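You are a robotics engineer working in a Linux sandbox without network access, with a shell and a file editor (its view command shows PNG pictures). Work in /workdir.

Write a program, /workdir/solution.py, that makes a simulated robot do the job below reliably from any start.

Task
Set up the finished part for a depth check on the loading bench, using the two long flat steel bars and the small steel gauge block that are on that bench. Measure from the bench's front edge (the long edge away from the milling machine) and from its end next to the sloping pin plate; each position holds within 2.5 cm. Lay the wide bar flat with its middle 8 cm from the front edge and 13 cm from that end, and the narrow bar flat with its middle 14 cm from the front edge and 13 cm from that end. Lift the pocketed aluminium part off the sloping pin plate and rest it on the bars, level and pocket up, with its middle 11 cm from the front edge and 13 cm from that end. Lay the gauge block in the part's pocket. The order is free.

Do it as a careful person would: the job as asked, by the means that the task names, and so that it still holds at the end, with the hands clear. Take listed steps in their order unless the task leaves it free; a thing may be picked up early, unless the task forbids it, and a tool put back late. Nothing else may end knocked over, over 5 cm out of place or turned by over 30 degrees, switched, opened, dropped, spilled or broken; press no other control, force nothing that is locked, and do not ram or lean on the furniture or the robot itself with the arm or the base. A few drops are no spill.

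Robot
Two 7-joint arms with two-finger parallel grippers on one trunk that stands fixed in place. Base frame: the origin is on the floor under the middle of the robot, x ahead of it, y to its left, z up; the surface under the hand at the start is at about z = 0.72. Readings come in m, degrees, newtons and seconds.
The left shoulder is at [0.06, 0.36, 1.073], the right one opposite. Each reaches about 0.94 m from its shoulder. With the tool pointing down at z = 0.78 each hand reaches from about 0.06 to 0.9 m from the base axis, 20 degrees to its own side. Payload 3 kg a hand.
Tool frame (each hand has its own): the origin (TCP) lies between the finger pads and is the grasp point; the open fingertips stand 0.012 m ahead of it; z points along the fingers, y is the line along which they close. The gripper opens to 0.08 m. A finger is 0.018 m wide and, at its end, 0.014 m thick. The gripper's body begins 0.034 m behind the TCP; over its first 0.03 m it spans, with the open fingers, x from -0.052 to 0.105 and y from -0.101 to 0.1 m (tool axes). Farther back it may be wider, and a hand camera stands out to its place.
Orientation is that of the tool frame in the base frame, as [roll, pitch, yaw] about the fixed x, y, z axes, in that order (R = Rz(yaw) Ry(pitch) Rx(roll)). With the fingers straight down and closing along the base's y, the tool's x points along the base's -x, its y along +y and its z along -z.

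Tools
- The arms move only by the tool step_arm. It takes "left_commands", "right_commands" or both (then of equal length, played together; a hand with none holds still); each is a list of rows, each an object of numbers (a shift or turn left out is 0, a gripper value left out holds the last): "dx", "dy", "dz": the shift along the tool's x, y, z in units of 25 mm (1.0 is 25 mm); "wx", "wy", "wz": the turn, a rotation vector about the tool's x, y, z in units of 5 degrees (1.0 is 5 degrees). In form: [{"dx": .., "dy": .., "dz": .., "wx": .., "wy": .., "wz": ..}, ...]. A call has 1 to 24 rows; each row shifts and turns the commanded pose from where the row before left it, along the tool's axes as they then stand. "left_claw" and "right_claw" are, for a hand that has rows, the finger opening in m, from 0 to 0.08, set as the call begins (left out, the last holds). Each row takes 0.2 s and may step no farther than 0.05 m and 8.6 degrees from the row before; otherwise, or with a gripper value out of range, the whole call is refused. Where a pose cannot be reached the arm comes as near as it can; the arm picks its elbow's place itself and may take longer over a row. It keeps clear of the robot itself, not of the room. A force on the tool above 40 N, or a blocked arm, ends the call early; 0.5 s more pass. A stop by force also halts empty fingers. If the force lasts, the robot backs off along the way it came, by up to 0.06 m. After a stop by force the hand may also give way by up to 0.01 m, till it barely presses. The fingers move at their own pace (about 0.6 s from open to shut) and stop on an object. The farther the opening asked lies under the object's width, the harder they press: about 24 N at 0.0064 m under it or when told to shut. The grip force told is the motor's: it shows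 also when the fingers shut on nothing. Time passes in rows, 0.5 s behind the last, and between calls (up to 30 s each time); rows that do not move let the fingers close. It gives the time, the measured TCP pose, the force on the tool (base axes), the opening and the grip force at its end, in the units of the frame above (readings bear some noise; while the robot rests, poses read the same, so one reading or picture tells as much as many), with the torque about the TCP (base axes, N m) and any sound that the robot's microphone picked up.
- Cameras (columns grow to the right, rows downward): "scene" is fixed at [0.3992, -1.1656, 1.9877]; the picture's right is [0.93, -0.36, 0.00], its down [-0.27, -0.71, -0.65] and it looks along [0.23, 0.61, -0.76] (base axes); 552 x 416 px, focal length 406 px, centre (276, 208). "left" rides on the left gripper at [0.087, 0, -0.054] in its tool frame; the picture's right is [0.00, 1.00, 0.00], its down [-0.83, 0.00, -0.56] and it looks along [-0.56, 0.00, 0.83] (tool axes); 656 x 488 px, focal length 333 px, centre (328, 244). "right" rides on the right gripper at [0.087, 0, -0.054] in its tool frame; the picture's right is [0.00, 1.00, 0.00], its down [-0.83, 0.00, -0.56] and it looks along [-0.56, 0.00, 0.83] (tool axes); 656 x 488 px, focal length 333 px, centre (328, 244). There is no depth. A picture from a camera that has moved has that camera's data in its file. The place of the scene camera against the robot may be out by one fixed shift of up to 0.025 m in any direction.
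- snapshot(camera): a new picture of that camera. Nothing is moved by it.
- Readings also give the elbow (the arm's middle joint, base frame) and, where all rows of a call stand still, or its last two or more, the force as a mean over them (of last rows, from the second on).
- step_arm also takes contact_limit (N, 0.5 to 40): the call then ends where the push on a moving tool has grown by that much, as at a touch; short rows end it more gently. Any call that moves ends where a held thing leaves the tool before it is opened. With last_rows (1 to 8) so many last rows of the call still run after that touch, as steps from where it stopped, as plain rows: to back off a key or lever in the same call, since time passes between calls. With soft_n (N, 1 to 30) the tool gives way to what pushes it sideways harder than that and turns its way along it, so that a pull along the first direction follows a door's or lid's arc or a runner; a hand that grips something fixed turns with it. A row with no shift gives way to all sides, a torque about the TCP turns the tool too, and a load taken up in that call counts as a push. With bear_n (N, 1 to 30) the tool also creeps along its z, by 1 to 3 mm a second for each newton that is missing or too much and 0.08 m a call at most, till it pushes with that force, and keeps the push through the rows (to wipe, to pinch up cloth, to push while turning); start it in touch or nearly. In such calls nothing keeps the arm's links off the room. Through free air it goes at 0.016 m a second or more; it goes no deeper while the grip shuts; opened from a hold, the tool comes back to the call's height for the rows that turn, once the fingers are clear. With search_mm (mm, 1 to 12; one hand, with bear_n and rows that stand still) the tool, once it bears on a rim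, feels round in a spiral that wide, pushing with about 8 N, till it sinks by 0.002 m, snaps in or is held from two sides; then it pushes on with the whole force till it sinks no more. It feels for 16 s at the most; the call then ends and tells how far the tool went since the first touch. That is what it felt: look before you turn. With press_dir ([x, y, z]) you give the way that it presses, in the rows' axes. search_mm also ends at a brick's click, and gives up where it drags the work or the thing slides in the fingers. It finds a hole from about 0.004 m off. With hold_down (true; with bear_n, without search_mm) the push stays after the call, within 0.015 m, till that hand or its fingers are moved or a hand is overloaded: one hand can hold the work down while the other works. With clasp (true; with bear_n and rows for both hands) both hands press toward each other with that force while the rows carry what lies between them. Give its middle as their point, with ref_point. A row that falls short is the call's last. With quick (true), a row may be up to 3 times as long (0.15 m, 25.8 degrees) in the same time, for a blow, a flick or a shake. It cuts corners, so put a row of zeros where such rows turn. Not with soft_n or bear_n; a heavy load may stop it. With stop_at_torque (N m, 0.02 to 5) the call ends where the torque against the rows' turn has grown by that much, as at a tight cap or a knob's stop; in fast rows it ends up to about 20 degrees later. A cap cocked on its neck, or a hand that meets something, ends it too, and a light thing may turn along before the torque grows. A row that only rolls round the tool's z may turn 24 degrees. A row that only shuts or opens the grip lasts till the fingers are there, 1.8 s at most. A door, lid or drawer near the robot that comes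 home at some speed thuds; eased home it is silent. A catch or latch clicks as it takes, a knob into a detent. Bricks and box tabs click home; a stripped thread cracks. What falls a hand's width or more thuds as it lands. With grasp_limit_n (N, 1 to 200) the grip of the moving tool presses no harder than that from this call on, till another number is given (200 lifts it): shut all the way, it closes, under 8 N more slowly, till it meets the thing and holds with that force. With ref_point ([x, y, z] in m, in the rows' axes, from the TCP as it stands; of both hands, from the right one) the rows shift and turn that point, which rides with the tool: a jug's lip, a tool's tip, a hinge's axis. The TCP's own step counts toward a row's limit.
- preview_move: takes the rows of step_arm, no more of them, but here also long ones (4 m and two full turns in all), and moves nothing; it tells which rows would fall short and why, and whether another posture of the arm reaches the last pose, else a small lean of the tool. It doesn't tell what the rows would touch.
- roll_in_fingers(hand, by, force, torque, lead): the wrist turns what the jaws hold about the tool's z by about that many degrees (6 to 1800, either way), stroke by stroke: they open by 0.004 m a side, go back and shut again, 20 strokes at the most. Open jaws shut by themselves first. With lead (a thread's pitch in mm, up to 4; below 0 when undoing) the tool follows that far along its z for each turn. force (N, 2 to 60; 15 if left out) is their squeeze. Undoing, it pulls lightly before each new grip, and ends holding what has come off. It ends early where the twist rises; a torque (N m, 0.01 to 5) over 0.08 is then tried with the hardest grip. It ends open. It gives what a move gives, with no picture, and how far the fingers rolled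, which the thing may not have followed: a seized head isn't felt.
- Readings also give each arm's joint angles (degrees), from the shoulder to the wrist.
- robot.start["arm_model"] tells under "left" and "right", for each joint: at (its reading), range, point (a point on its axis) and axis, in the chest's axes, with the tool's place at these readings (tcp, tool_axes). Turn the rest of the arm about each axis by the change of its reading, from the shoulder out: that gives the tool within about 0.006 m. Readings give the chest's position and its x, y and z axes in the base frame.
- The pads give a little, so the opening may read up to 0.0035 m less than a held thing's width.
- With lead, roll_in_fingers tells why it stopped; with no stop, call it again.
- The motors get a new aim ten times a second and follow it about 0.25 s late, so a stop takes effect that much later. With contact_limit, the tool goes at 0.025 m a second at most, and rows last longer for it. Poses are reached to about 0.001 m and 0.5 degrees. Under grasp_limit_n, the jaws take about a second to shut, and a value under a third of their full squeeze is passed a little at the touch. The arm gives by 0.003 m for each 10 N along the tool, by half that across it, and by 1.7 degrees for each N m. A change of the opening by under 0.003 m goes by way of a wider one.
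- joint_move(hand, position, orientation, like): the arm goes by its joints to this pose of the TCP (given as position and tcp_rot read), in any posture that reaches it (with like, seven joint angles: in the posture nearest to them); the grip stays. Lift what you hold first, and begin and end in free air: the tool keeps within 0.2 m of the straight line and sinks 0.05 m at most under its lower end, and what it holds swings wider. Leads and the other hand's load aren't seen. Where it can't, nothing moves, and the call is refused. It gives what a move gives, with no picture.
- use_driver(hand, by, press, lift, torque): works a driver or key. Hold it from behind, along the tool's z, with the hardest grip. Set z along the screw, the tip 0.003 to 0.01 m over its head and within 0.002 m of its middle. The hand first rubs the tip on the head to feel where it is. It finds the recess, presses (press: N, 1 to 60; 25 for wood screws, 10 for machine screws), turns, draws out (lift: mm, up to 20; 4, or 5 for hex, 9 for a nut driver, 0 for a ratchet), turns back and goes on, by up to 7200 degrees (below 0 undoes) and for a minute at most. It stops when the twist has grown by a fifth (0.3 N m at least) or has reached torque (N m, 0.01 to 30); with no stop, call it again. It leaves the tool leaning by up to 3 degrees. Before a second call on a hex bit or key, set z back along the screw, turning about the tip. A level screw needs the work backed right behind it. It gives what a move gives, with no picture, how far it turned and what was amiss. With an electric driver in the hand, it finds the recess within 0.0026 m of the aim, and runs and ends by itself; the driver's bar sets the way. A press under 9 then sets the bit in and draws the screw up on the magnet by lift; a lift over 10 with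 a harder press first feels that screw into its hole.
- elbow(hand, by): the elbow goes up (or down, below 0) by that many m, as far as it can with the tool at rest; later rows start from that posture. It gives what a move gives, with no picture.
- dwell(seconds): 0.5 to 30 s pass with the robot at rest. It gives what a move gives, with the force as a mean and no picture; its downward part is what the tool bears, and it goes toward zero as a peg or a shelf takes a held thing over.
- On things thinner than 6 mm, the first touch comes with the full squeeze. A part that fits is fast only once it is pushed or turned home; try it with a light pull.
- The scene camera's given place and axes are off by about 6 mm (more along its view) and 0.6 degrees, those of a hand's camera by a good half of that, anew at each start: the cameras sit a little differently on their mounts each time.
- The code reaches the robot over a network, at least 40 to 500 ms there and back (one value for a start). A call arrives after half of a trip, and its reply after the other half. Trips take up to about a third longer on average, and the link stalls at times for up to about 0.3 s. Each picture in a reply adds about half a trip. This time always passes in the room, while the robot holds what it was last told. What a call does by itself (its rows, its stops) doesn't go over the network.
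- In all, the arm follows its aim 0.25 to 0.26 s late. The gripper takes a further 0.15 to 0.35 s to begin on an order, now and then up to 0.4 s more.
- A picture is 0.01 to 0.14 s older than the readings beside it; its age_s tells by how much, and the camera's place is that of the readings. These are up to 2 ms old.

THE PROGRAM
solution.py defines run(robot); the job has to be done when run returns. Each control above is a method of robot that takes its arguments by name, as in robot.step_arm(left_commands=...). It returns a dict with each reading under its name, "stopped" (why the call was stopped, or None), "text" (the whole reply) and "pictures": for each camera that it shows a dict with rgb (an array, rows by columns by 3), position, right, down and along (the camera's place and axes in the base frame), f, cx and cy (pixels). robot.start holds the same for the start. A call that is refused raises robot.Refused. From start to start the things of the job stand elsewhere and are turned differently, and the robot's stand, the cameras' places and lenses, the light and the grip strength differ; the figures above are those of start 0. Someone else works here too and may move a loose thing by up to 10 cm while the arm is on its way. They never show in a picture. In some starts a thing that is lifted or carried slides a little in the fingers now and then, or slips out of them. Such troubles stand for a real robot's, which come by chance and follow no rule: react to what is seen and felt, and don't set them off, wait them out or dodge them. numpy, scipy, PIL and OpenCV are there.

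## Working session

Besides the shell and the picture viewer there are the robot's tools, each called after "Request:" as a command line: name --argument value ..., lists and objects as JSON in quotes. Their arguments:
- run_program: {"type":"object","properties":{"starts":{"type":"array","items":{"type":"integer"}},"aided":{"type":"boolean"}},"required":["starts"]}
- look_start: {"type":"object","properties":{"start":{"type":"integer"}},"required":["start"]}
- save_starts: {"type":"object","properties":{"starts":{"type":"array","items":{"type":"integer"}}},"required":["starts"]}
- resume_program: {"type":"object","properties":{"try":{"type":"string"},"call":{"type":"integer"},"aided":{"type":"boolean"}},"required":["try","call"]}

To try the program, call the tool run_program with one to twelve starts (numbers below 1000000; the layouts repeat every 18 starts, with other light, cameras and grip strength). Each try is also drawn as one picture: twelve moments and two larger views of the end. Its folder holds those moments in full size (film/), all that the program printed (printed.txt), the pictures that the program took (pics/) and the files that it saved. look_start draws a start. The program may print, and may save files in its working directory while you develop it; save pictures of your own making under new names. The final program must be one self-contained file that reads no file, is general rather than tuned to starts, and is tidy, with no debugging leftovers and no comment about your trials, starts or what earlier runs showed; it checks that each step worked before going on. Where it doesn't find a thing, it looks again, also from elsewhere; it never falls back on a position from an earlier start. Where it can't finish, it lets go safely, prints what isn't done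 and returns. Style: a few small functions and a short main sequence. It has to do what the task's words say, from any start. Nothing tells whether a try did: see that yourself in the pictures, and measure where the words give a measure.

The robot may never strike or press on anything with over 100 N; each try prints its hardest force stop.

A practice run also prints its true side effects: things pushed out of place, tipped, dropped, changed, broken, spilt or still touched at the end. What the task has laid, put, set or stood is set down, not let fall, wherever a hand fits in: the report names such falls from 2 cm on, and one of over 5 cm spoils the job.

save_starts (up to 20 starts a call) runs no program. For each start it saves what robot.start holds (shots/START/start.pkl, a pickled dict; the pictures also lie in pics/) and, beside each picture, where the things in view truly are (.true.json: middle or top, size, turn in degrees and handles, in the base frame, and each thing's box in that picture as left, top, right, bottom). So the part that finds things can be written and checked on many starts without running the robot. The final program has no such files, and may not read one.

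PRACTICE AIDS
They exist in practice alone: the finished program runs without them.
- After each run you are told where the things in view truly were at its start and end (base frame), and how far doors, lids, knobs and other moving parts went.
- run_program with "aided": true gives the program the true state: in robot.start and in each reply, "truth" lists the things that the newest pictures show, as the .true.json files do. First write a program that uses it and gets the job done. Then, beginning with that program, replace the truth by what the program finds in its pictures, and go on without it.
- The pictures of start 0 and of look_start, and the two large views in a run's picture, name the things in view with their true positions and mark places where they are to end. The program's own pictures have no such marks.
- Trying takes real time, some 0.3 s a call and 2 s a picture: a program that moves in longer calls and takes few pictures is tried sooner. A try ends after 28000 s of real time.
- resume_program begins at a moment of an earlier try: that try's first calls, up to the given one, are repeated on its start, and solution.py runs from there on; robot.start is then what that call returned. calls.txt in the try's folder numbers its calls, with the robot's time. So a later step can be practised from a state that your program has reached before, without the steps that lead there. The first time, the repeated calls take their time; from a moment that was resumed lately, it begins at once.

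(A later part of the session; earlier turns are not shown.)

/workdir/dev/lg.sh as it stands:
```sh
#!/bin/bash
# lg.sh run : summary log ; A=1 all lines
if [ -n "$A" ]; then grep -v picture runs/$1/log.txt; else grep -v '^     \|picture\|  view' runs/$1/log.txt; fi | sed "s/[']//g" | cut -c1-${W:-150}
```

Request:
run_program --starts '[48,54,55,56,57,58,59,60,61,62,63,64]' --aided true

```text
start 48: the program ran to its end; ended at 551 s after 492 calls; force stops 0; side effects: none; picture: runs/015_start48/film.png
truly, at the start (base frame, m): steel parallel middle [0.641, -0.252, 0.725], turned -90.0 degrees; loading bench top top [0.86, -0.42, 0.72], turned -90.0 degrees; steel parallel middle [0.553, -0.328, 0.725], turned -90.0 degrees; milled part middle [0.366, 0.373, 0.946], turned -90.0 degrees; gauge block middle [0.71, -0.23, 0.724], turned -20.0 degrees
truly, at the end (base frame, m): steel parallel middle [0.588, 0.046, 0.725], turned -90.0 degrees; loading bench top top [0.86, -0.42, 0.72], turned -90.0 degrees; steel parallel middle [0.648, 0.046, 0.725], turned -90.0 degrees; milled part middle [0.365, 0.372, 0.946], turned -90.0 degrees; gauge block middle [0.71, -0.23, 0.724], turned -20.0 degrees
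truly, parts that move: digital scale tare button slides from 0 (shut) to 2 (open) mm: -0 at the start, -0 to -0 on the way, -0 at the end; first stand drawer slides from 0 (shut) to 340 (open) mm: 0 at the start, 0 to 0 on the way, 0 at the end; second stand drawer slides from 0 (shut) to 340 (open) mm: 0 at the start, 0 to 0 on the way, 0 at the end
the wide bar has moved ... 
the right arm stopped: stopped in row 15 (right hand): the held thing  ... s now the measured one
the right arm stopped: stopped in row 3 (right hand): the held thing l ... s now the measured one
the right arm stopped: stopped in row 3 (right hand): the held thing l ... s now the measured one
the right arm fell short ... 
the right arm fell short ... 
the right arm fell short ... 
the right arm fell short ... 
the right arm fell short ... 
the right arm fell short ... 
the right arm fell short ... 
the right arm fell short ... 
the right arm fell short ... 
the right arm fell short ... 
the right arm fell short ... 
the right arm fell short ... 
the right arm fell short ... 
the right arm fell short ... 
the right arm fell short ... 
the right arm fell short ... 
the right arm fell short ... 
the right arm fell short ... 
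the right arm fell short ... 
Not done: the part is not in its place. ...

start 54: the program ran to its end; ended at 405 s after 240 calls; force stops 0; side effects: none; picture: runs/015_start54/film.png
truly, at the start (base frame, m): steel parallel middle [0.687, -0.234, 0.725], turned -90.0 degrees; loading bench top top [0.86, -0.42, 0.72], turned -90.0 degrees; steel parallel middle [0.632, -0.355, 0.725], turned -90.0 degrees; milled part middle [0.366, 0.373, 0.946], turned -90.0 degrees; gauge block middle [0.845, -0.178, 0.724], turned -164.0 degrees
truly, at the end (base frame, m): steel parallel middle [0.588, 0.048, 0.725], turned -90.0 degrees; loading bench top top [0.86, -0.42, 0.72], turned -90.0 degrees; steel parallel middle [0.65, 0.048, 0.725], turned -90.0 degrees; milled part middle [0.617, 0.05, 0.742], turned -90.0 degrees; gauge block middle [0.619, 0.047, 0.749], turned -180.0 degrees
truly, parts that move: digital scale tare button slides from 0 (shut) to 2 (open) mm: -0 at the start, -0 to -0 on the way, -0 at the end; gauge slider slides from 0 (shut) to 90 (open) mm: 1.5 at the start, 1.5 to 1.5 on the way, 1.5 at the end; first stand drawer slides from 0 (shut) to 340 (open) mm: 0 at the start, 0 to 0 on the way, 0 at the end; second stand drawer slides from 0 (shut) to 340 (open) mm: 0 at the start, 0 to 0 on the way, 0 at the end
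the wide bar has moved ... 
the right arm stopped: stopped in row 3 (right hand): the held thing l ... s now the measured one
the right arm stopped: stopped in row 14 (right hand): the held thing  ... s now the measured one

start 55: the program ran to its end; ended at 566 s after 301 calls; force stops 0; side effects: none; picture: runs/015_start55/film.png
truly, at the start (base frame, m): steel parallel middle [0.587, -0.291, 0.725], turned -90.0 degrees; loading bench top top [0.81, -0.47, 0.72], turned -90.0 degrees; steel parallel middle [0.718, -0.325, 0.725], turned -90.0 degrees; milled part middle [0.316, 0.323, 0.946], turned -90.0 degrees; gauge block middle [0.775, -0.129, 0.724], turned 7.0 degrees
truly, at the end (base frame, m): steel parallel middle [0.543, 0.001, 0.725], turned -90.0 degrees; loading bench top top [0.81, -0.47, 0.72], turned -90.0 degrees; steel parallel middle [0.604, -0.002, 0.725], turned -90.0 degrees; milled part middle [0.572, 0.001, 0.742], turned -90.0 degrees; gauge block middle [0.571, 0.0, 0.749], turned 90.0 degrees
truly, parts that move: digital scale tare button slides from 0 (shut) to 2 (open) mm: -0 at the start, -0 to -0 on the way, -0 at the end; gauge slider slides from 0 (shut) to 90 (open) mm: 1.5 at the start, 1.5 to 1.5 on the way, 1.5 at the end
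the wide bar has moved ... 
the right arm stopped: stopped in row 12 (right hand): the held thing  ... s now the measured one
the right arm stopped: stopped in row 13 (right hand): the held thing  ... s now the measured one
the right arm stopped: stopped in row 13 (right hand): the held thing  ... s now the measured one
something is in the fingers' way at the part ... 
the right arm stopped: stopped in row 8 (right hand): the held thing l ... s now the measured one

start 56: the program ran to its end; ended at 822 s after 433 calls; force stops 0; side effects: none; picture: runs/015_start56/film.png
truly, at the start (base frame, m): steel parallel middle [0.806, -0.069, 0.725], turned -90.0 degrees; loading bench top top [0.96, -0.42, 0.72], turned -90.0 degrees; steel parallel middle [0.792, -0.374, 0.725], turned -90.0 degrees; milled part middle [0.466, 0.373, 0.946], turned -90.0 degrees; gauge block middle [0.722, -0.382, 0.724], turned -96.0 degrees
truly, at the end (base frame, m): steel parallel middle [0.697, 0.052, 0.725], turned -90.0 degrees; loading bench top top [0.96, -0.42, 0.72], turned -90.0 degrees; steel parallel middle [0.755, 0.041, 0.725], turned -90.0 degrees; milled part middle [0.726, 0.05, 0.742], turned -90.0 degrees; gauge block middle [0.726, 0.049, 0.749], turned -91.0 degrees
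truly, parts that move: digital scale tare button slides from 0 (shut) to 2 (open) mm: -0 at the start, -0 to -0 on the way, -0 at the end; gauge slider slides from 0 (shut) to 90 (open) mm: 1.5 at the start, 1.5 to 1.5 on the way, 1.5 at the end; first stand drawer slides from 0 (shut) to 340 (open) mm: 0 at the start, 0 to 0 on the way, 0 at the end; second stand drawer slides from 0 (shut) to 340 (open) mm: 0 at the start, 0 to 0 on the way, 0 at the end
the wide bar has moved ... 
the left arm stopped: stopped in row 18 (left hand): the held thing le ... s now the measured one

start 57: the program ran to its end; ended at 397 s after 204 calls; force stops 0; side effects: none; picture: runs/015_start57/film.png
truly, at the start (base frame, m): steel parallel middle [0.596, -0.609, 0.725], turned -135.0 degrees; loading bench top top [0.523, -0.693, 0.72], turned -135.0 degrees; steel parallel middle [0.4, -0.569, 0.725], turned -135.0 degrees; milled part middle [0.735, 0.218, 0.946], turned -135.0 degrees; gauge block middle [0.772, -0.631, 0.724], turned 48.0 degrees
truly, at the end (base frame, m): steel parallel middle [0.664, -0.171, 0.725], turned -135.0 degrees; loading bench top top [0.523, -0.693, 0.72], turned -135.0 degrees; steel parallel middle [0.706, -0.214, 0.725], turned -135.0 degrees; milled part middle [0.689, -0.189, 0.742], turned -135.0 degrees; gauge block middle [0.69, -0.19, 0.749], turned -134.0 degrees
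truly, parts that move: gauge slider slides from 0 (shut) to 90 (open) mm: 1.5 at the start, 1.5 to 1.5 on the way, 1.5 at the end; digital scale tare button slides from 0 (shut) to 2 (open) mm: -0 at the start, -0 to -0 on the way, -0 at the end
the part has moved ... 
the right arm stopped: stopped in row 17 (right hand): the held thing  ... s now the measured one

start 58: the program ran to its end; ended at 404 s after 230 calls; force stops 0; side effects: none; picture: runs/015_start58/film.png
truly, at the start (base frame, m): steel parallel middle [0.626, -0.315, 0.725], turned -90.0 degrees; loading bench top top [0.91, -0.47, 0.72], turned -90.0 degrees; steel parallel middle [0.717, -0.2, 0.725], turned -90.0 degrees; milled part middle [0.416, 0.323, 0.946], turned -90.0 degrees; gauge block middle [0.698, -0.371, 0.724], turned -172.0 degrees
truly, at the end (base frame, m): steel parallel middle [0.636, 0.003, 0.725], turned -91.0 degrees; loading bench top top [0.91, -0.47, 0.72], turned -90.0 degrees; steel parallel middle [0.696, 0.002, 0.725], turned -90.0 degrees; milled part middle [0.665, 0.003, 0.742], turned -90.0 degrees; gauge block middle [0.664, 0.007, 0.749], turned -90.0 degrees
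truly, parts that move: digital scale tare button slides from 0 (shut) to 2 (open) mm: -0 at the start, -0 to -0 on the way, -0 at the end; gauge slider slides from 0 (shut) to 90 (open) mm: 1.5 at the start, 1.5 to 1.5 on the way, 1.5 at the end; first stand drawer slides from 0 (shut) to 340 (open) mm: 0 at the start, 0 to 0 on the way, 0 at the end; second stand drawer slides from 0 (shut) to 340 (open) mm: 0 at the start, 0 to 0 on the way, 0 at the end
the wide bar has moved ... 
the part has moved ... 
the gauge block has moved ... 
the gauge block has moved ...

start 59: the program ran to its end; ended at 249 s after 138 calls; force stops 0; side effects: none; picture: runs/015_start59/film.png
truly, at the start (base frame, m): steel parallel middle [0.609, -0.389, 0.725], turned -90.0 degrees; loading bench top top [0.81, -0.42, 0.72], turned -90.0 degrees; steel parallel middle [0.51, -0.253, 0.725], turned -90.0 degrees; milled part middle [0.316, 0.373, 0.946], turned -90.0 degrees; gauge block middle [0.808, -0.212, 0.724], turned -113.0 degrees
truly, at the end (base frame, m): loading bench top top [0.81, -0.42, 0.72], turned -90.0 degrees; steel parallel middle [0.605, 0.052, 0.725], turned -90.0 degrees; milled part middle [0.575, 0.053, 0.742], turned -90.0 degrees; gauge block middle [0.575, 0.054, 0.749], turned -90.0 degrees
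truly, parts that move: digital scale tare button slides from 0 (shut) to 2 (open) mm: -0 at the start, -0 to -0 on the way, -0 at the end; gauge slider slides from 0 (shut) to 90 (open) mm: 1.5 at the start, 1.5 to 1.5 on the way, 1.5 at the end

start 60: the program ran to its end; ended at 1825 s after 1062 calls; force stops 0; side effects: none; picture: runs/015_start60/film.png
truly, at the start (base frame, m): steel parallel middle [0.685, -0.46, 0.725], turned -90.0 degrees; loading bench top top [0.81, -0.47, 0.72], turned -90.0 degrees; steel parallel middle [0.564, -0.206, 0.725], turned -90.0 degrees; milled part middle [0.316, 0.323, 0.946], turned -90.0 degrees; gauge block middle [0.596, -0.36, 0.724], turned -139.0 degrees
truly, at the end (base frame, m): steel parallel middle [0.537, -0.011, 0.725], turned -90.0 degrees; loading bench top top [0.81, -0.47, 0.72], turned -90.0 degrees; steel parallel middle [0.595, -0.002, 0.725], turned -90.0 degrees; milled part middle [0.565, -0.012, 0.742], turned 89.0 degrees; gauge block middle [0.568, -0.016, 0.749], turned -90.0 degrees
truly, parts that move: digital scale tare button slides from 0 (shut) to 2 (open) mm: -0 at the start, -0 to -0 on the way, -0 at the end; gauge slider slides from 0 (shut) to 90 (open) mm: 1.5 at the start, 1.5 to 1.5 on the way, 1.5 at the end; first stand drawer slides from 0 (shut) to 340 (open) mm: 0 at the start, 0 to 0 on the way, 0 at the end; second stand drawer slides from 0 (shut) to 340 (open) mm: 0 at the start, 0 to 0 on the way, 0 at the end
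the right hand lost its load ... 
something is in the fingers' way at the part ... 
something is in the fingers' way at the part ... 
something is in the fingers' way at the part ... 
something is in the fingers' way at the part ... 
something is in the fingers' way at the part ... 
something is in the fingers' way at the part ... 
something is in the fingers' way at the part ... 
something is in the fingers' way at the part ... 
something is in the fingers' way at the part ... 
the right arm stopped: stopped in row 10 (right hand): the held thing  ... s now the measured one

start 61: the program ran to its end; ended at 612 s after 382 calls; force stops 0; side effects: none; picture: runs/015_start61/film.png
truly, at the start (base frame, m): steel parallel middle [0.475, -0.179, 0.725], turned -90.0 degrees; loading bench top top [0.81, -0.47, 0.72], turned -90.0 degrees; steel parallel middle [0.671, -0.415, 0.725], turned -90.0 degrees; milled part middle [0.316, 0.323, 0.946], turned -90.0 degrees; gauge block middle [0.724, -0.381, 0.724], turned -90.0 degrees
truly, at the end (base frame, m): steel parallel middle [0.537, -0.001, 0.725], turned -90.0 degrees; loading bench top top [0.81, -0.47, 0.72], turned -90.0 degrees; milled part middle [0.568, -0.003, 0.742], turned -90.0 degrees; gauge block middle [0.567, -0.003, 0.749], turned -90.0 degrees
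truly, parts that move: digital scale tare button slides from 0 (shut) to 2 (open) mm: -0 at the start, -0 to -0 on the way, -0 at the end; gauge slider slides from 0 (shut) to 90 (open) mm: 1.5 at the start, 1.5 to 1.5 on the way, 1.5 at the end
the right arm stopped: stopped in row 20 (left hand): the arm was bloc ... s now the measured one
the wide bar has moved ... 
the right arm stopped: stopped in row 3 (right hand): the held thing l ... s now the measured one
the right arm stopped: stopped in row 3 (right hand): the held thing l ... s now the measured one
the right arm stopped: stopped in row 9 (right hand): the held thing l ... s now the measured one

start 62: the program ran to its end; ended at 267 s after 168 calls; force stops 0; side effects: none; picture: runs/015_start62/film.png
truly, at the start (base frame, m): steel parallel middle [0.591, -0.064, 0.725], turned -90.0 degrees; loading bench top top [0.81, -0.47, 0.72], turned -90.0 degrees; steel parallel middle [0.516, -0.329, 0.725], turned -90.0 degrees; milled part middle [0.316, 0.323, 0.946], turned -90.0 degrees; gauge block middle [0.64, -0.107, 0.724], turned -53.0 degrees
truly, at the end (base frame, m): steel parallel middle [0.54, 0.001, 0.725], turned -90.0 degrees; loading bench top top [0.81, -0.47, 0.72], turned -90.0 degrees; milled part middle [0.569, 0.001, 0.742], turned -90.0 degrees; gauge block middle [0.57, 0.0, 0.749], turned -91.0 degrees
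truly, parts that move: digital scale tare button slides from 0 (shut) to 2 (open) mm: -0 at the start, -0 to -0 on the way, -0 at the end; first stand drawer slides from 0 (shut) to 340 (open) mm: 0 at the start, 0 to 0 on the way, 0 at the end; second stand drawer slides from 0 (shut) to 340 (open) mm: 0 at the start, 0 to 0 on the way, 0 at the end
the gauge block has moved ...

start 63: the program ran to its end; ended at 496 s after 306 calls; force stops 0; side effects: none; picture: runs/015_start63/film.png
truly, at the start (base frame, m): steel parallel middle [0.5, -0.158, 0.725], turned -90.0 degrees; loading bench top top [0.81, -0.47, 0.72], turned -90.0 degrees; steel parallel middle [0.642, -0.181, 0.725], turned -90.0 degrees; milled part middle [0.316, 0.323, 0.946], turned -90.0 degrees; gauge block middle [0.593, -0.437, 0.724], turned 19.0 degrees
truly, at the end (base frame, m): steel parallel middle [0.539, -0.001, 0.725], turned -90.0 degrees; loading bench top top [0.81, -0.47, 0.72], turned -90.0 degrees; steel parallel middle [0.599, -0.002, 0.725], turned -90.0 degrees; milled part middle [0.569, -0.002, 0.742], turned -90.0 degrees; gauge block middle [0.573, 0.003, 0.749], turned 90.0 degrees
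truly, parts that move: digital scale tare button slides from 0 (shut) to 2 (open) mm: -0 at the start, -0 to -0 on the way, -0 at the end; gauge slider slides from 0 (shut) to 90 (open) mm: 1.5 at the start, 1.5 to 1.5 on the way, 1.5 at the end; first stand drawer slides from 0 (shut) to 340 (open) mm: 0 at the start, 0 to 0 on the way, 0 at the end; second stand drawer slides from 0 (shut) to 340 (open) mm: 0 at the start, 0 to 0 on the way, 0 at the end
the right arm stopped: stopped in row 10 (right hand): the held thing  ... s now the measured one
the right hand lost its load ... 
the right hand lost its load ... 
the gauge block has moved ... 
the gauge block stood on its edge ...

start 64: the program ran to its end; ended at 266 s after 146 calls; force stops 0; side effects: none; picture: runs/015_start64/film.png
truly, at the start (base frame, m): steel parallel middle [0.473, -0.293, 0.725], turned -90.0 degrees; loading bench top top [0.81, -0.47, 0.72], turned -90.0 degrees; steel parallel middle [0.658, 0.01, 0.725], turned -90.0 degrees; milled part middle [0.316, 0.323, 0.946], turned -90.0 degrees; gauge block middle [0.828, -0.234, 0.724], turned -77.0 degrees
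truly, at the end (base frame, m): steel parallel middle [0.541, 0.002, 0.725], turned -90.0 degrees; loading bench top top [0.81, -0.47, 0.72], turned -90.0 degrees; steel parallel middle [0.601, 0.001, 0.725], turned -90.0 degrees; milled part middle [0.57, 0.0, 0.742], turned -90.0 degrees; gauge block middle [0.573, 0.002, 0.749], turned -89.0 degrees
truly, parts that move: digital scale tare button slides from 0 (shut) to 2 (open) mm: -0 at the start, -0 to -0 on the way, -0 at the end; gauge slider slides from 0 (shut) to 90 (open) mm: 1.5 at the start, 1.5 to 1.5 on the way, 1.5 at the end
the narrow bar has moved ...
```

```bash
cd /workdir && A=1 W=220 dev/lg.sh 015_start48 | grep -B22 -A9 -m1 'fell short' | cut -c1-200; echo; A=1 W=260 dev/lg.sh 015_start61 | sed -n 1,9p
```

```text
      344.3 r [0.3739, 0.3771, 1.1289] F [-0.8, 0.3, 0.7] o 0.08 0.1 [-106, -68, 137, 8, 28, 94, -23]  
      349.0 r [0.2932, 0.3751, 1.132] F [0.1, 0.2, -0.1] o 0.08 0.1 [-100, -66, 132, 8, 34, 102, 71]  
      350.0 r [0.2941, 0.3749, 1.1038] F [-0.3, 0.3, 0.6] o 0.08 0.1 [-101, -69, 131, 7, 34, 103, 71]  
  inspect part [((0.37), e-3 -1 -2 y0 t14/14), ((0.34), e-3 -1 -3 y1 t14/14), ((0.3), e-7 -1 1 y-2 t12/14)]
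   preview right 4 right hand would fall short: row 2, 3, 4 (row 2: joint 4 at its end (1 is at the shoulder); short by 0.211 m and 12.0 degrees; another posture of the arm reaches the last
   preview right 4 right hand would fall short: row 2, 3, 4 (row 2: joint 4 at its end (1 is at the shoulder); short by 0.204 m and 8.0 degrees; another posture of the arm reaches the last 
   preview right 4 right hand would fall short: row 2, 3, 4 (row 2: joint 4 at its end (1 is at the shoulder); short by 0.213 m and 18.0 degrees; another posture of the arm reaches the last
   preview right 4 right hand would fall short: row 2, 3, 4 (row 2: joint 4 at its end (1 is at the shoulder); short by 0.209 m and 19.0 degrees; another posture of the arm reaches the last
   preview right 4 right hand would fall short: row 2, 3, 4 (row 2: joint 4 at its end (1 is at the shoulder); short by 0.197 m and 5.0 degrees; another posture of the arm reaches the last 
   preview right 4 right hand would fall short: row 2, 3, 4 (row 2: joint 4 at its end (1 is at the shoulder); short by 0.207 m and 17.0 degrees; another posture of the arm reaches the last
   preview right 4 right hand would fall short: row 2, 3, 4 (row 2: joint 4 at its end (1 is at the shoulder); short by 0.213 m and 31.0 degrees; another posture of the arm reaches the last
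   preview right 4 right hand would fall short: row 2, 3, 4 (row 2: joint 4 at its end (1 is at the shoulder); short by 0.205 m and 31.0 degrees; another posture of the arm reaches the last
   preview right 4 right hand would fall short: row 2, 3, 4 (row 2: joint 4 at its end (1 is at the shoulder); short by 0.192 m and 1.0 degrees; another posture of the arm reaches the last 
   preview right 4 right hand would fall short: row 2, 3, 4 (row 2: joint 4 at its end (1 is at the shoulder); short by 0.206 m and 15.0 degrees; another posture of the arm reaches the last
   preview right 4 right hand would fall short: row 2, 3, 4 (row 2: joint 4 at its end (1 is at the shoulder); short by 0.21 m and 30.0 degrees; another posture of the arm reaches the last 
      357.2 r [0.2941, 0.3749, 1.13] F [0.1, 0.2, -0.9] o 0.08 0.1 [-100, -66, 130, 8, 34, 102, 70]  
      358.4 r [0.2939, 0.3717, 1.1309] F [-0.4, 0.1, 0.3] o 0.08 0.0 [-101, -67, 130, 6, 35, 103, 71]  
      359.4 r [0.2959, 0.3696, 1.1321] F [0.2, -0.2, -0.3] o 0.08 0.1 [-101, -67, 128, 7, 37, 104, 71]  
      360.7 r [0.2964, 0.3684, 1.1332] F [-0.5, 0.4, 1.0] o 0.08 0.3 [-101, -67, 120, 6, 45, 104, 71]  
      361.7 r [0.2974, 0.3672, 1.134] F [1.5, 0.0, 0.0] o 0.08 0.1 [-101, -67, 117, 6, 48, 104, 70]  
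      363.0 r [0.2985, 0.3653, 1.1356] F [-0.8, -0.7, -0.6] o 0.08 0.2 [-101, -68, 112, 6, 53, 105, 71]  
      364.1 r [0.2999, 0.3636, 1.1364] F [-0.7, 0.0, -0.5] o 0.08 0.1 [-101, -68, 108, 6, 58, 106, 70]  
Trouble: the right arm fell short
   preview right 3 right hand would fall short: row 1, 2, 3 (row 1: joint 4 at its end (1 is at the shoulder); short by 0.212 m and 12.0 degrees; another posture of the arm reaches the last
   preview right 3 right hand would fall short: row 1, 2, 3 (row 1: joint 4 at its end (1 is at the shoulder); short by 0.205 m and 7.0 degrees; another posture of the arm reaches the last 
   preview right 3 right hand would fall short: row 1, 2, 3 (row 1: joint 4 at its end (1 is at the shoulder); short by 0.214 m and 18.0 degrees; another posture of the arm reaches the last
   preview right 3 right hand would fall short: row 1, 2, 3 (row 1: joint 4 at its end (1 is at the shoulder); short by 0.209 m and 19.0 degrees; another posture of the arm reaches the last
   preview right 3 right hand would fall short: row 1, 2, 3 (row 1: joint 4 at its end (1 is at the shoulder); short by 0.197 m and 4.0 degrees; another posture of the arm reaches the last 
   preview right 3 right hand would fall short: row 1, 2, 3 (row 1: joint 4 at its end (1 is at the shoulder); short by 0.208 m and 17.0 degrees; another posture of the arm reaches the last
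   preview right 3 right hand would fall short: row 1, 2, 3 (row 1: joint 4 at its end (1 is at the shoulder); short by 0.214 m and 31.0 degrees; another posture of the arm reaches the last
   preview right 3 right hand would fall short: row 1, 2, 3 (row 1: joint 4 at its end (1 is at the shoulder); short by 0.206 m and 32.0 degrees; another posture of the arm reaches the last
   preview right 3 right hand would fall short: row 1, 2, 3 (row 1: joint 4 at its end (1 is at the shoulder); short by 0.191 m and 0.0 degrees; another posture of the arm reaches the last 

      4.6 l [0.3406, 0.6604, 1.28] F [0.6, 0.6, 0.7] o 0.0801 0.0 [-12, -28, -25, 113, -12, 93, -6]  
      5.4 r [0.5653, -0.3685, 1.2387] F [0.9, -0.9, -0.7] o 0.0801 0.1 [1, -10, -2, 105, 0, 85, -1]  
   bench 0.91
  view right 15 0 [ 0.18 -0.2   0.  ]
      9.3 r [0.603, -0.0753, 1.055] F [0.4, -0.7, -1.1] o 0.0801 0.1 [15, 18, 12, 95, 1, 77, 27]  
  bench 0.51 e-4 -2 y-0.1
  view right 39 0 [-0.097  0.2    0.226]
      10.9 r [0.6032, -0.0765, 1.1305] F [-0.1, -0.6, -0.6] o 0.0801 0.0 [15, 17, 13, 86, 2, 87, 27]  
      16.1 r [0.2087, 0.3289, 1.2255] F [-0.6, 0.1, -0.4] o 0.0801 0.2 [61, 36, 38, 50, -34, 99, 88] r the other arm); the commanded pose is now the measured one [stops so far: 1]
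```

```bash
cd /workdir && W=125 dev/lg.sh 015_start60 | awk '/TRANSFER part/{n++} n>=1' | grep -A3 'grasp\|Trouble\|TRANSFER' | grep -v 'survey\|preview\|^--' | cut -c1-100 | sed -n 1,50p
```

```text
TRANSFER part [ 0.11  -0.13   0.035]
  inspect part [((0.47), e1 -4 -14 y-0 t14/14), ((0.47), e1 -4 -14 y-0 t14/14), ((0.23), e1 16 -11 y
  grasp 27.8 right 0.0235 [ 0.    -0.036  0.002] [ -0. -14.   0.] [0.637, -26.235, 0.567, 12.047]
  near 0.28 e-5 -4 1 y-0 t14/14
  short -0.0017
Trouble: the right hand lost its load
  inspect part [((0.42), e1 -4 -13 y-1 t4/5), ((0.41), e1 -5 -12 y-1 t5/5), ((0.18), e-0 -91 -14 y-1
  inspect wide bar [((0.48), e-1 -2 -7 y0 t0/0), ((0.45), e-4 -4 2 y-0 t0/0), ((0.38), e-5 -9 4 y-0 
  inspect narrow bar [((0.46), e-6 -2 11 y0 t0/0), ((0.46), e-6 -2 11 y0 t0/0), ((0.45), e-3 -5 1 y-
TRANSFER part [ 0.11  -0.13   0.035]
  inspect part [((0.43), e2 -4 -14 y-0 t4/5), ((0.25), e-3 -4 -8 y-1 t14/5), ((0.22), e3 -25 -18 y0 
  grasp 8.7 right 0.0235 [-0.    -0.036  0.002] [-0.  4.  0.] [0.629, -27.155, 0.509, 8.183]
  near 0.29 e1 -4 -12 y-0 t4/5
  short 0.0131
Trouble: something is in the fingers way at the part
  inspect part [((0.35), e2 -5 -14 y-1 t4/5), ((0.34), e2 -4 -15 y-2 t4/5), ((0.16), e-2 -13 25 y-1 
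TRANSFER part [ 0.11  -0.13   0.035]
  inspect part [((0.36), e2 -4 -13 y-0 t4/5), ((0.33), e3 -3 -18 y-1 t2/5), ((0.17), e3 -24 -18 y-3 
  grasp 16.1 right 0.0235 [-0.015 -0.036  0.002] [0. 4. 0.] [0.641, -27.32, 0.518, 7.026]
  near 0.25 e1 -4 -12 y-0 t4/5
  short 0.013
Trouble: something is in the fingers way at the part
  inspect part [((0.29), e2 -4 -14 y-0 t6/5), ((0.18), e3 -25 -17 y-1 t2/5), ((0.18), e-3 -4 -8 y-1 
TRANSFER part [ 0.11  -0.13   0.035]
  inspect part [((0.31), e2 -4 -13 y-1 t5/5), ((0.3), e1 -4 -13 y-1 t5/5), ((0.13), e13 -89 20 y88 t
  grasp 18.4 right 0.0235 [ 0.015 -0.036  0.002] [-1.  5.  0.] [0.616, -27.248, 0.5, 9.377]
  near 0.3 e1 -4 -12 y-1 t5/5
  short 0.013
Trouble: something is in the fingers way at the part
  inspect part [((0.25), e2 -4 -13 y-1 t5/5), ((0.17), e-3 -4 -9 y-1 t14/5), ((0.13), e-0 -90 -12 y-
  inspect part [((0.25), e2 -4 -13 y-1 t5/5), ((0.25), e2 -4 -14 y-1 t5/5), ((0.17), e3 -25 -17 y-2 
TRANSFER part [ 0.11  -0.13   0.035]
  inspect part [((0.25), e1 -5 -13 y-1 t4/5), ((0.25), e1 -5 -13 y-0 t4/5), ((0.16), e-0 -87 -4 y-0 
  inspect part [((0.22), e368 -237 88 y-1 t14/5), ((0.15), e301 -235 68 y1 t7/5), ((0.15), e279 -238
  grasp 28.5 right 0.0235 [ 0.    -0.036  0.002] [-1.  5.  0.] [0.632, -27.435, 0.509, 8.183]
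  near 0.34 e1 -4 -12 y-1 t5/5
  short 0.013
Trouble: something is in the fingers way at the part
  inspect part [((0.24), e1 -4 -12 y-0 t4/5), ((0.15), e-0 -90 -11 y-1 t14/5), ((0.14), e-0 -90 -11 
  inspect part [((0.25), e1 -4 -13 y-1 t4/5), ((0.24), e2 -4 -14 y-1 t4/5), ((0.13), e-16 -92 4 y89 
TRANSFER part [ 0.11  -0.13   0.035]
  inspect part [((0.26), e2 -5 -13 y-1 t4/5), ((0.14), e-3 -4 -7 y-1 t14/5), ((0.14), e-1 -89 -11 y-
  inspect part [((0.24), e1 -4 -13 y-1 t6/5), ((0.24), e1 -5 -13 y-1 t5/5), ((0.13), e-16 -91 7 y89 
  grasp 34.8 right 0.0235 [-0.015  0.036  0.002] [-1.  4.  0.] [0.62, -28.016, 0.5, 9.377]
  near 0.27 e1 -5 -12 y-1 t4/5
  short 0.0126
Trouble: something is in the fingers way at the part
  inspect part [((0.25), e1 -4 -12 y-0 t5/5), ((0.25), e1 -4 -12 y-1 t5/5), ((0.15), e1 -89 -8 y3 t2
  inspect part [((0.16), e246 -224 60 y89 t9/5), ((0.15), e245 -225 62 y89 t7/5), ((0.13), e254 -225
TRANSFER part [ 0.11  -0.13   0.035]
```

```bash
cd /workdir/dev; cat p0_head.py; cat p1_arm.py
```

```text
"""Sets up the milled part on two steel bars for a depth check.

Poses are 4 x 4 matrices in the base frame. The bench's frame lies on its top, at the corner of the
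front edge and the end by the pin plate, with x toward the machine and y toward the pin plate.
A thing's frame lies in the middle of its top face, with x along its length.
"""
from collections import namedtuple
from itertools import product

import cv2
import numpy as np
from numpy.linalg import inv, norm
from scipy import ndimage
from scipy.spatial.transform import Rotation

WIDE, NARROW, BLOCK, PART = "wide bar", "narrow bar", "gauge block", "part"
BLOCK_ON_EDGE = "gauge block on its edge"
SIZE = {WIDE: (0.150, 0.028, 0.010), NARROW: (0.150, 0.014, 0.010), PART: (0.125, 0.096, 0.025),
        BLOCK: (0.035, 0.020, 0.009), BLOCK_ON_EDGE: (0.035, 0.009, 0.020)}
POCKET = (0.086, 0.049, 0.010)
WALL = (SIZE[PART][1] - POCKET[1]) / 2
FROM_FRONT = {WIDE: 0.08, NARROW: 0.14, PART: 0.11}
FROM_END = 0.13

BENCH_Z = 0.72
MAT_CORNER = (0.25, -0.01, 0)     # of the dark mat, in the bench's frame
PLATE_SLOPE, PLATE_Z = 14, 0.25   # the pin plate, and its height abreast of the bench's front edge
CARRY = 0.045                     # clears what lies on the bench, and the pins
PLAY = 0.016                      # how much wider than a thing the fingers open

HAND = [*product((-0.052, 0.105), (-0.101, 0.101), [-0.034]), *product((-0.05, 0.05), (-0.05, 0.05), [-0.21])]
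FINGER_PROFILE = ((-0.003, 0.014), (0.017, 0.014), (-0.003, -0.014), (0.005, -0.06), (0.05, -0.06))
GRAIN = 0.007                     # edges fainter than this count little
SPREAD = (0.002, 0.002, 0.003, 0, 0, 1.5)
TILT_SPREAD = (0.003, 0.003, 0.004, 5, 5, 2)
CLEAR, FAINT = 0.27, 0.17         # a sighting rated between these counts only if no better one turns up
LEVELS = (0, 0.011, 0.024, 0.035)  # a thing may lie on the ground, on a bar, in the pocket or on the part

Grasp = namedtuple("Grasp", "cost arm pick put width")


class Trouble(Exception):
    """A step went wrong; the job goes on from a fresh look."""


# ---------------------------------------------------------------- geometry

def frame(x=0.0, y=0.0, z=0.0, yaw=0.0, pitch=0.0, roll=0.0):
    pose = np.eye(4)
    pose[:3, :3] = Rotation.from_euler("xyz", [roll, pitch, yaw], degrees=True).as_matrix()
    pose[:3, 3] = x, y, z
    return pose


def apply(pose, points):
    return np.asarray(points) @ pose[:3, :3].T + pose[:3, 3]


def turned(pose, rotvec):
    """The pose turned about its own origin by a rotation vector in base axes."""
    out = pose.copy()
    out[:3, :3] = Rotation.from_rotvec(rotvec).as_matrix() @ pose[:3, :3]
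    return out


def raised(pose, height):
    return frame(z=height) @ pose


def heading(pose):
    return np.degrees(np.arctan2(pose[1, 0], pose[0, 0]))


def wrap(angle, period=360):
    return (angle + period / 2) % period - period / 2


def apart(a, b):
    return norm(a[:3, 3] - b[:3, 3])


DOWN = frame(pitch=180)   # fingers down, the hand's camera looking toward +x


# ---------------------------------------------------------------- arms

class Arm:
    """One arm: its reach, its straight moves, its gripper and its camera."""

    def __init__(self, robot, side):
        self.robot, self.side, self.reply, self.holding = robot, side, robot.start, False
        outward = 1 if side == "left" else -1
        self.rest, self.mid_twist = frame(0.34, 0.66 * outward, 1.28, 30 * outward) @ DOWN, -45 * outward
        self.shoulder = np.add(robot.start["chest position"], robot.start["arm_model"][side]["point"][0])
        camera = np.eye(4)
        camera[:3] = np.transpose([robot.start["pictures"][side][k] for k in ("right", "down", "along", "position")])
        self.mount = inv(self.pose) @ camera

    def read(self, name):
        return self.reply[f"{self.side}_{name}"]

    @property
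    def pose(self):
        return frame(*self.read("position"), *self.read("tcp_rot")[::-1])

    def posture(self, pose):
        """The stretch from shoulder to wrist, the arm's bearing, and the hand's twist and lean."""
        axis = pose[:3, 2]
        span = pose[:3, 3] - 0.207 * axis - self.shoulder
        stretch = np.hypot(span @ axis, norm(span - (span @ axis) * axis) - 0.088)
        bearing = np.degrees(np.arctan2(span[1], span[0]))
        lean = np.array([axis[1], -axis[0], 0]) / np.sinc(np.arccos(min(1, -axis[2])) / np.pi)
        twist = wrap(heading(turned(pose, -lean) @ DOWN) - bearing - self.mid_twist)
        return stretch, bearing, twist, lean

    def reaches(self, pose):
        stretch, _, twist, _ = self.posture(pose)
        return 0.222 < stretch < 0.712 and abs(twist) < 165

    def leaned_into_reach(self, pose):
        bearing = np.radians(self.posture(pose)[1])
        outward = np.array([np.sin(bearing), -np.cos(bearing), 0])
        poses = (turned(pose, np.radians(angle) * outward) for angle in range(0, 24, 2))
        return next(filter(self.reaches, poses), pose)

    def rows(self, start, goal, step, turn):
        """Rows along the straight line, eased at both ends, turning the way that the wrist allows."""
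        (_, bearing0, twist0, lean0), (_, bearing1, twist1, lean1) = self.posture(start), self.posture(goal)
        yaw = bearing1 + twist1 - bearing0 - twist0
        angle = abs(yaw) + np.degrees(norm(lean1 - lean0))
        count = int(1.5 * max(apart(start, goal) / step, angle / turn)) + 1
        rows, last = [], start
        for t in np.linspace(0, 1, count + 1)[1:]:
            t = t * t * (3 - 2 * t)
            place = start[:3, 3] + t * (goal - start)[:3, 3]
            pose = frame(*place, self.mid_twist + bearing0 + twist0 + t * yaw) @ DOWN
            pose = turned(pose, lean0 + t * (lean1 - lean0))
            change, last = inv(last) @ pose, pose
            rows.append(row(change[:3, 3], Rotation.from_matrix(change[:3, :3]).as_rotvec(degrees=True)))
        return rows

    def can_follow(self, poses):
        rows = [r for a, b in zip([self.pose] + poses, poses) for r in self.rows(a, b, 0.4, 70)]
        reply = self.robot.preview_move(**{f"{self.side}_commands": rows[:24]})
        if "fall short" in reply["text"]: print('   preview', self.side, len(rows), reply['text'][:170])  #DEV
        return "fall short" not in reply["text"]

    def play(self, rows, opening=None, **limits):
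        """Runs the rows, and tells what stopped them, if anything."""
        if opening is not None:
            limits[f"{self.side}_claw"] = float(opening)
        for first in range(0, len(rows), 24):
            self.reply = self.robot.step_arm(**{f"{self.side}_commands": rows[first:first + 24]}, **limits)
            log(self)  #DEV
            if self.reply["stopped"]:
                return self.reply["stopped"]
        return None

    def move(self, goal, opening=None, step=0.045):
        """Goes through free air, and makes sure that it has arrived, with its load if it has one."""
        for _ in range(3):
            stop = self.play(self.rows(self.pose, goal, step, 8), opening)
            if stop:
                raise Trouble(f"the {self.side} arm stopped: {stop}")
            if self.holding and self.read("opening") < 0.006:
                raise Trouble(f"the {self.side} hand lost its load")
            if apart(self.pose, goal) < 0.004:
                return
        raise Trouble(f"the {self.side} arm fell short")

    def feel(self, goal, beyond):
        """Goes straight toward the goal, and slowly a little past it, till it touches; tells how far it stayed short."""
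        distance, way = apart(self.pose, goal), (inv(self.pose) @ goal)[:3, 3]
        marks = [*np.arange(0, distance - 0.006, 0.004), *np.arange(distance - 0.006, distance + beyond, 0.0012)]
        self.play([row(way / distance * step) for step in np.diff(marks)], contact_limit=3)
        return (inv(self.pose) @ goal)[:3, 3] @ way / distance

    def grip(self, opening):
        self.play([{}] * 6, opening)
        return self.read("opening")

    def look(self):
        shot = self.robot.snapshot(camera=self.side)
        keep(self, shot)  #DEV
        return Picture(shot["pictures"][self.side], self.pose, self.read("opening"))


def row(shift, turn=(0, 0, 0)):
    return dict(zip(("dx", "dy", "dz", "wx", "wy", "wz"), map(float, [*np.divide(shift, 0.025), *np.divide(turn, 5)])))


class Cell:
    """The two arms, the room that they move in, and what is known of the things."""

    def __init__(self, robot):
        self.arms, self.bench = [Arm(robot, "right"), Arm(robot, "left")], None
        self.last = {}            # where each thing was last seen or let go
        self.sure = set()         # things that nothing has disturbed since they were seen
        self.unsettled = set()    # things that fell, or were not felt to rest, and must be set down anew
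        self.failures = []        # grasps that failed

    @property
    def plate(self):
        return self.bench @ frame(z=PLATE_Z, pitch=-PLATE_SLOPE)

    def over_plate(self, pose):
        return self.bench is None or ((inv(self.bench) @ pose)[1:3, 3] > (-0.04, 0.15)).all()

    def ground(self, pose):
        return self.plate if self.over_plate(pose) else self.bench

    def height(self, pose):
        return (inv(self.ground(pose)) @ pose)[2, 3]

    def admits(self, pose):
        """Whether the hand stays off the bench, the pin table, and the tall things at the back of each."""
        x, y, z = apply(inv(self.bench) @ pose, HAND).T
        over_pins = (z > PLATE_Z + 0.03 + x * np.tan(np.radians(PLATE_SLOPE))) & (x < 0.24)
        return np.where(y < 0.012, (z > 0.008) & (x < 0.59), over_pins).all()

    def route(self, arm, goal):
        """Waypoints to the goal, high enough for what lies between."""
        height = BENCH_Z + (0.41 if self.over_plate(arm.pose) or self.over_plate(goal) else 0.13)
        low_ends = (pose for pose in (arm.pose, goal) if pose[2, 3] < height)
        return [arm.leaned_into_reach(raised(pose, height - pose[2, 3])) for pose in low_ends] + [goal]

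    def travel(self, arm, goal, opening=0.08):
        for pose in self.route(arm, goal):
            arm.move(pose, opening)

    def make_room(self, arm=None):
        for other in self.arms:
            if other is not arm and apart(other.pose, other.rest) > 0.01:
                self.travel(other, other.rest)

    def view(self, target, distance, turn=0):
        """A picture of the target frame's origin, from as nearly above it as a hand can get."""
        options = product(self.arms, range(15, 60, 8), (0, -30, 30, -60, 60))
        for arm, slant, facing in sorted(options, key=lambda o: 30 * (o[0].side == "left") + o[1] + abs(o[2]) / 3):
            sight = frame(*target[:3, 3], heading(self.bench) + turn + facing, -slant)
            pose = sight @ frame(z=distance, pitch=-8) @ frame(yaw=90, roll=180) @ inv(arm.mount)
            if arm.reaches(pose) and self.admits(pose):
                self.make_room(arm)
                if arm.can_follow(self.route(arm, pose)):
                    print('  view', arm.side, slant, facing, np.round((inv(self.bench) @ target)[:3, 3], 3))  #DEV
                    self.travel(arm, pose)
                    return arm.look()
        return None
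```

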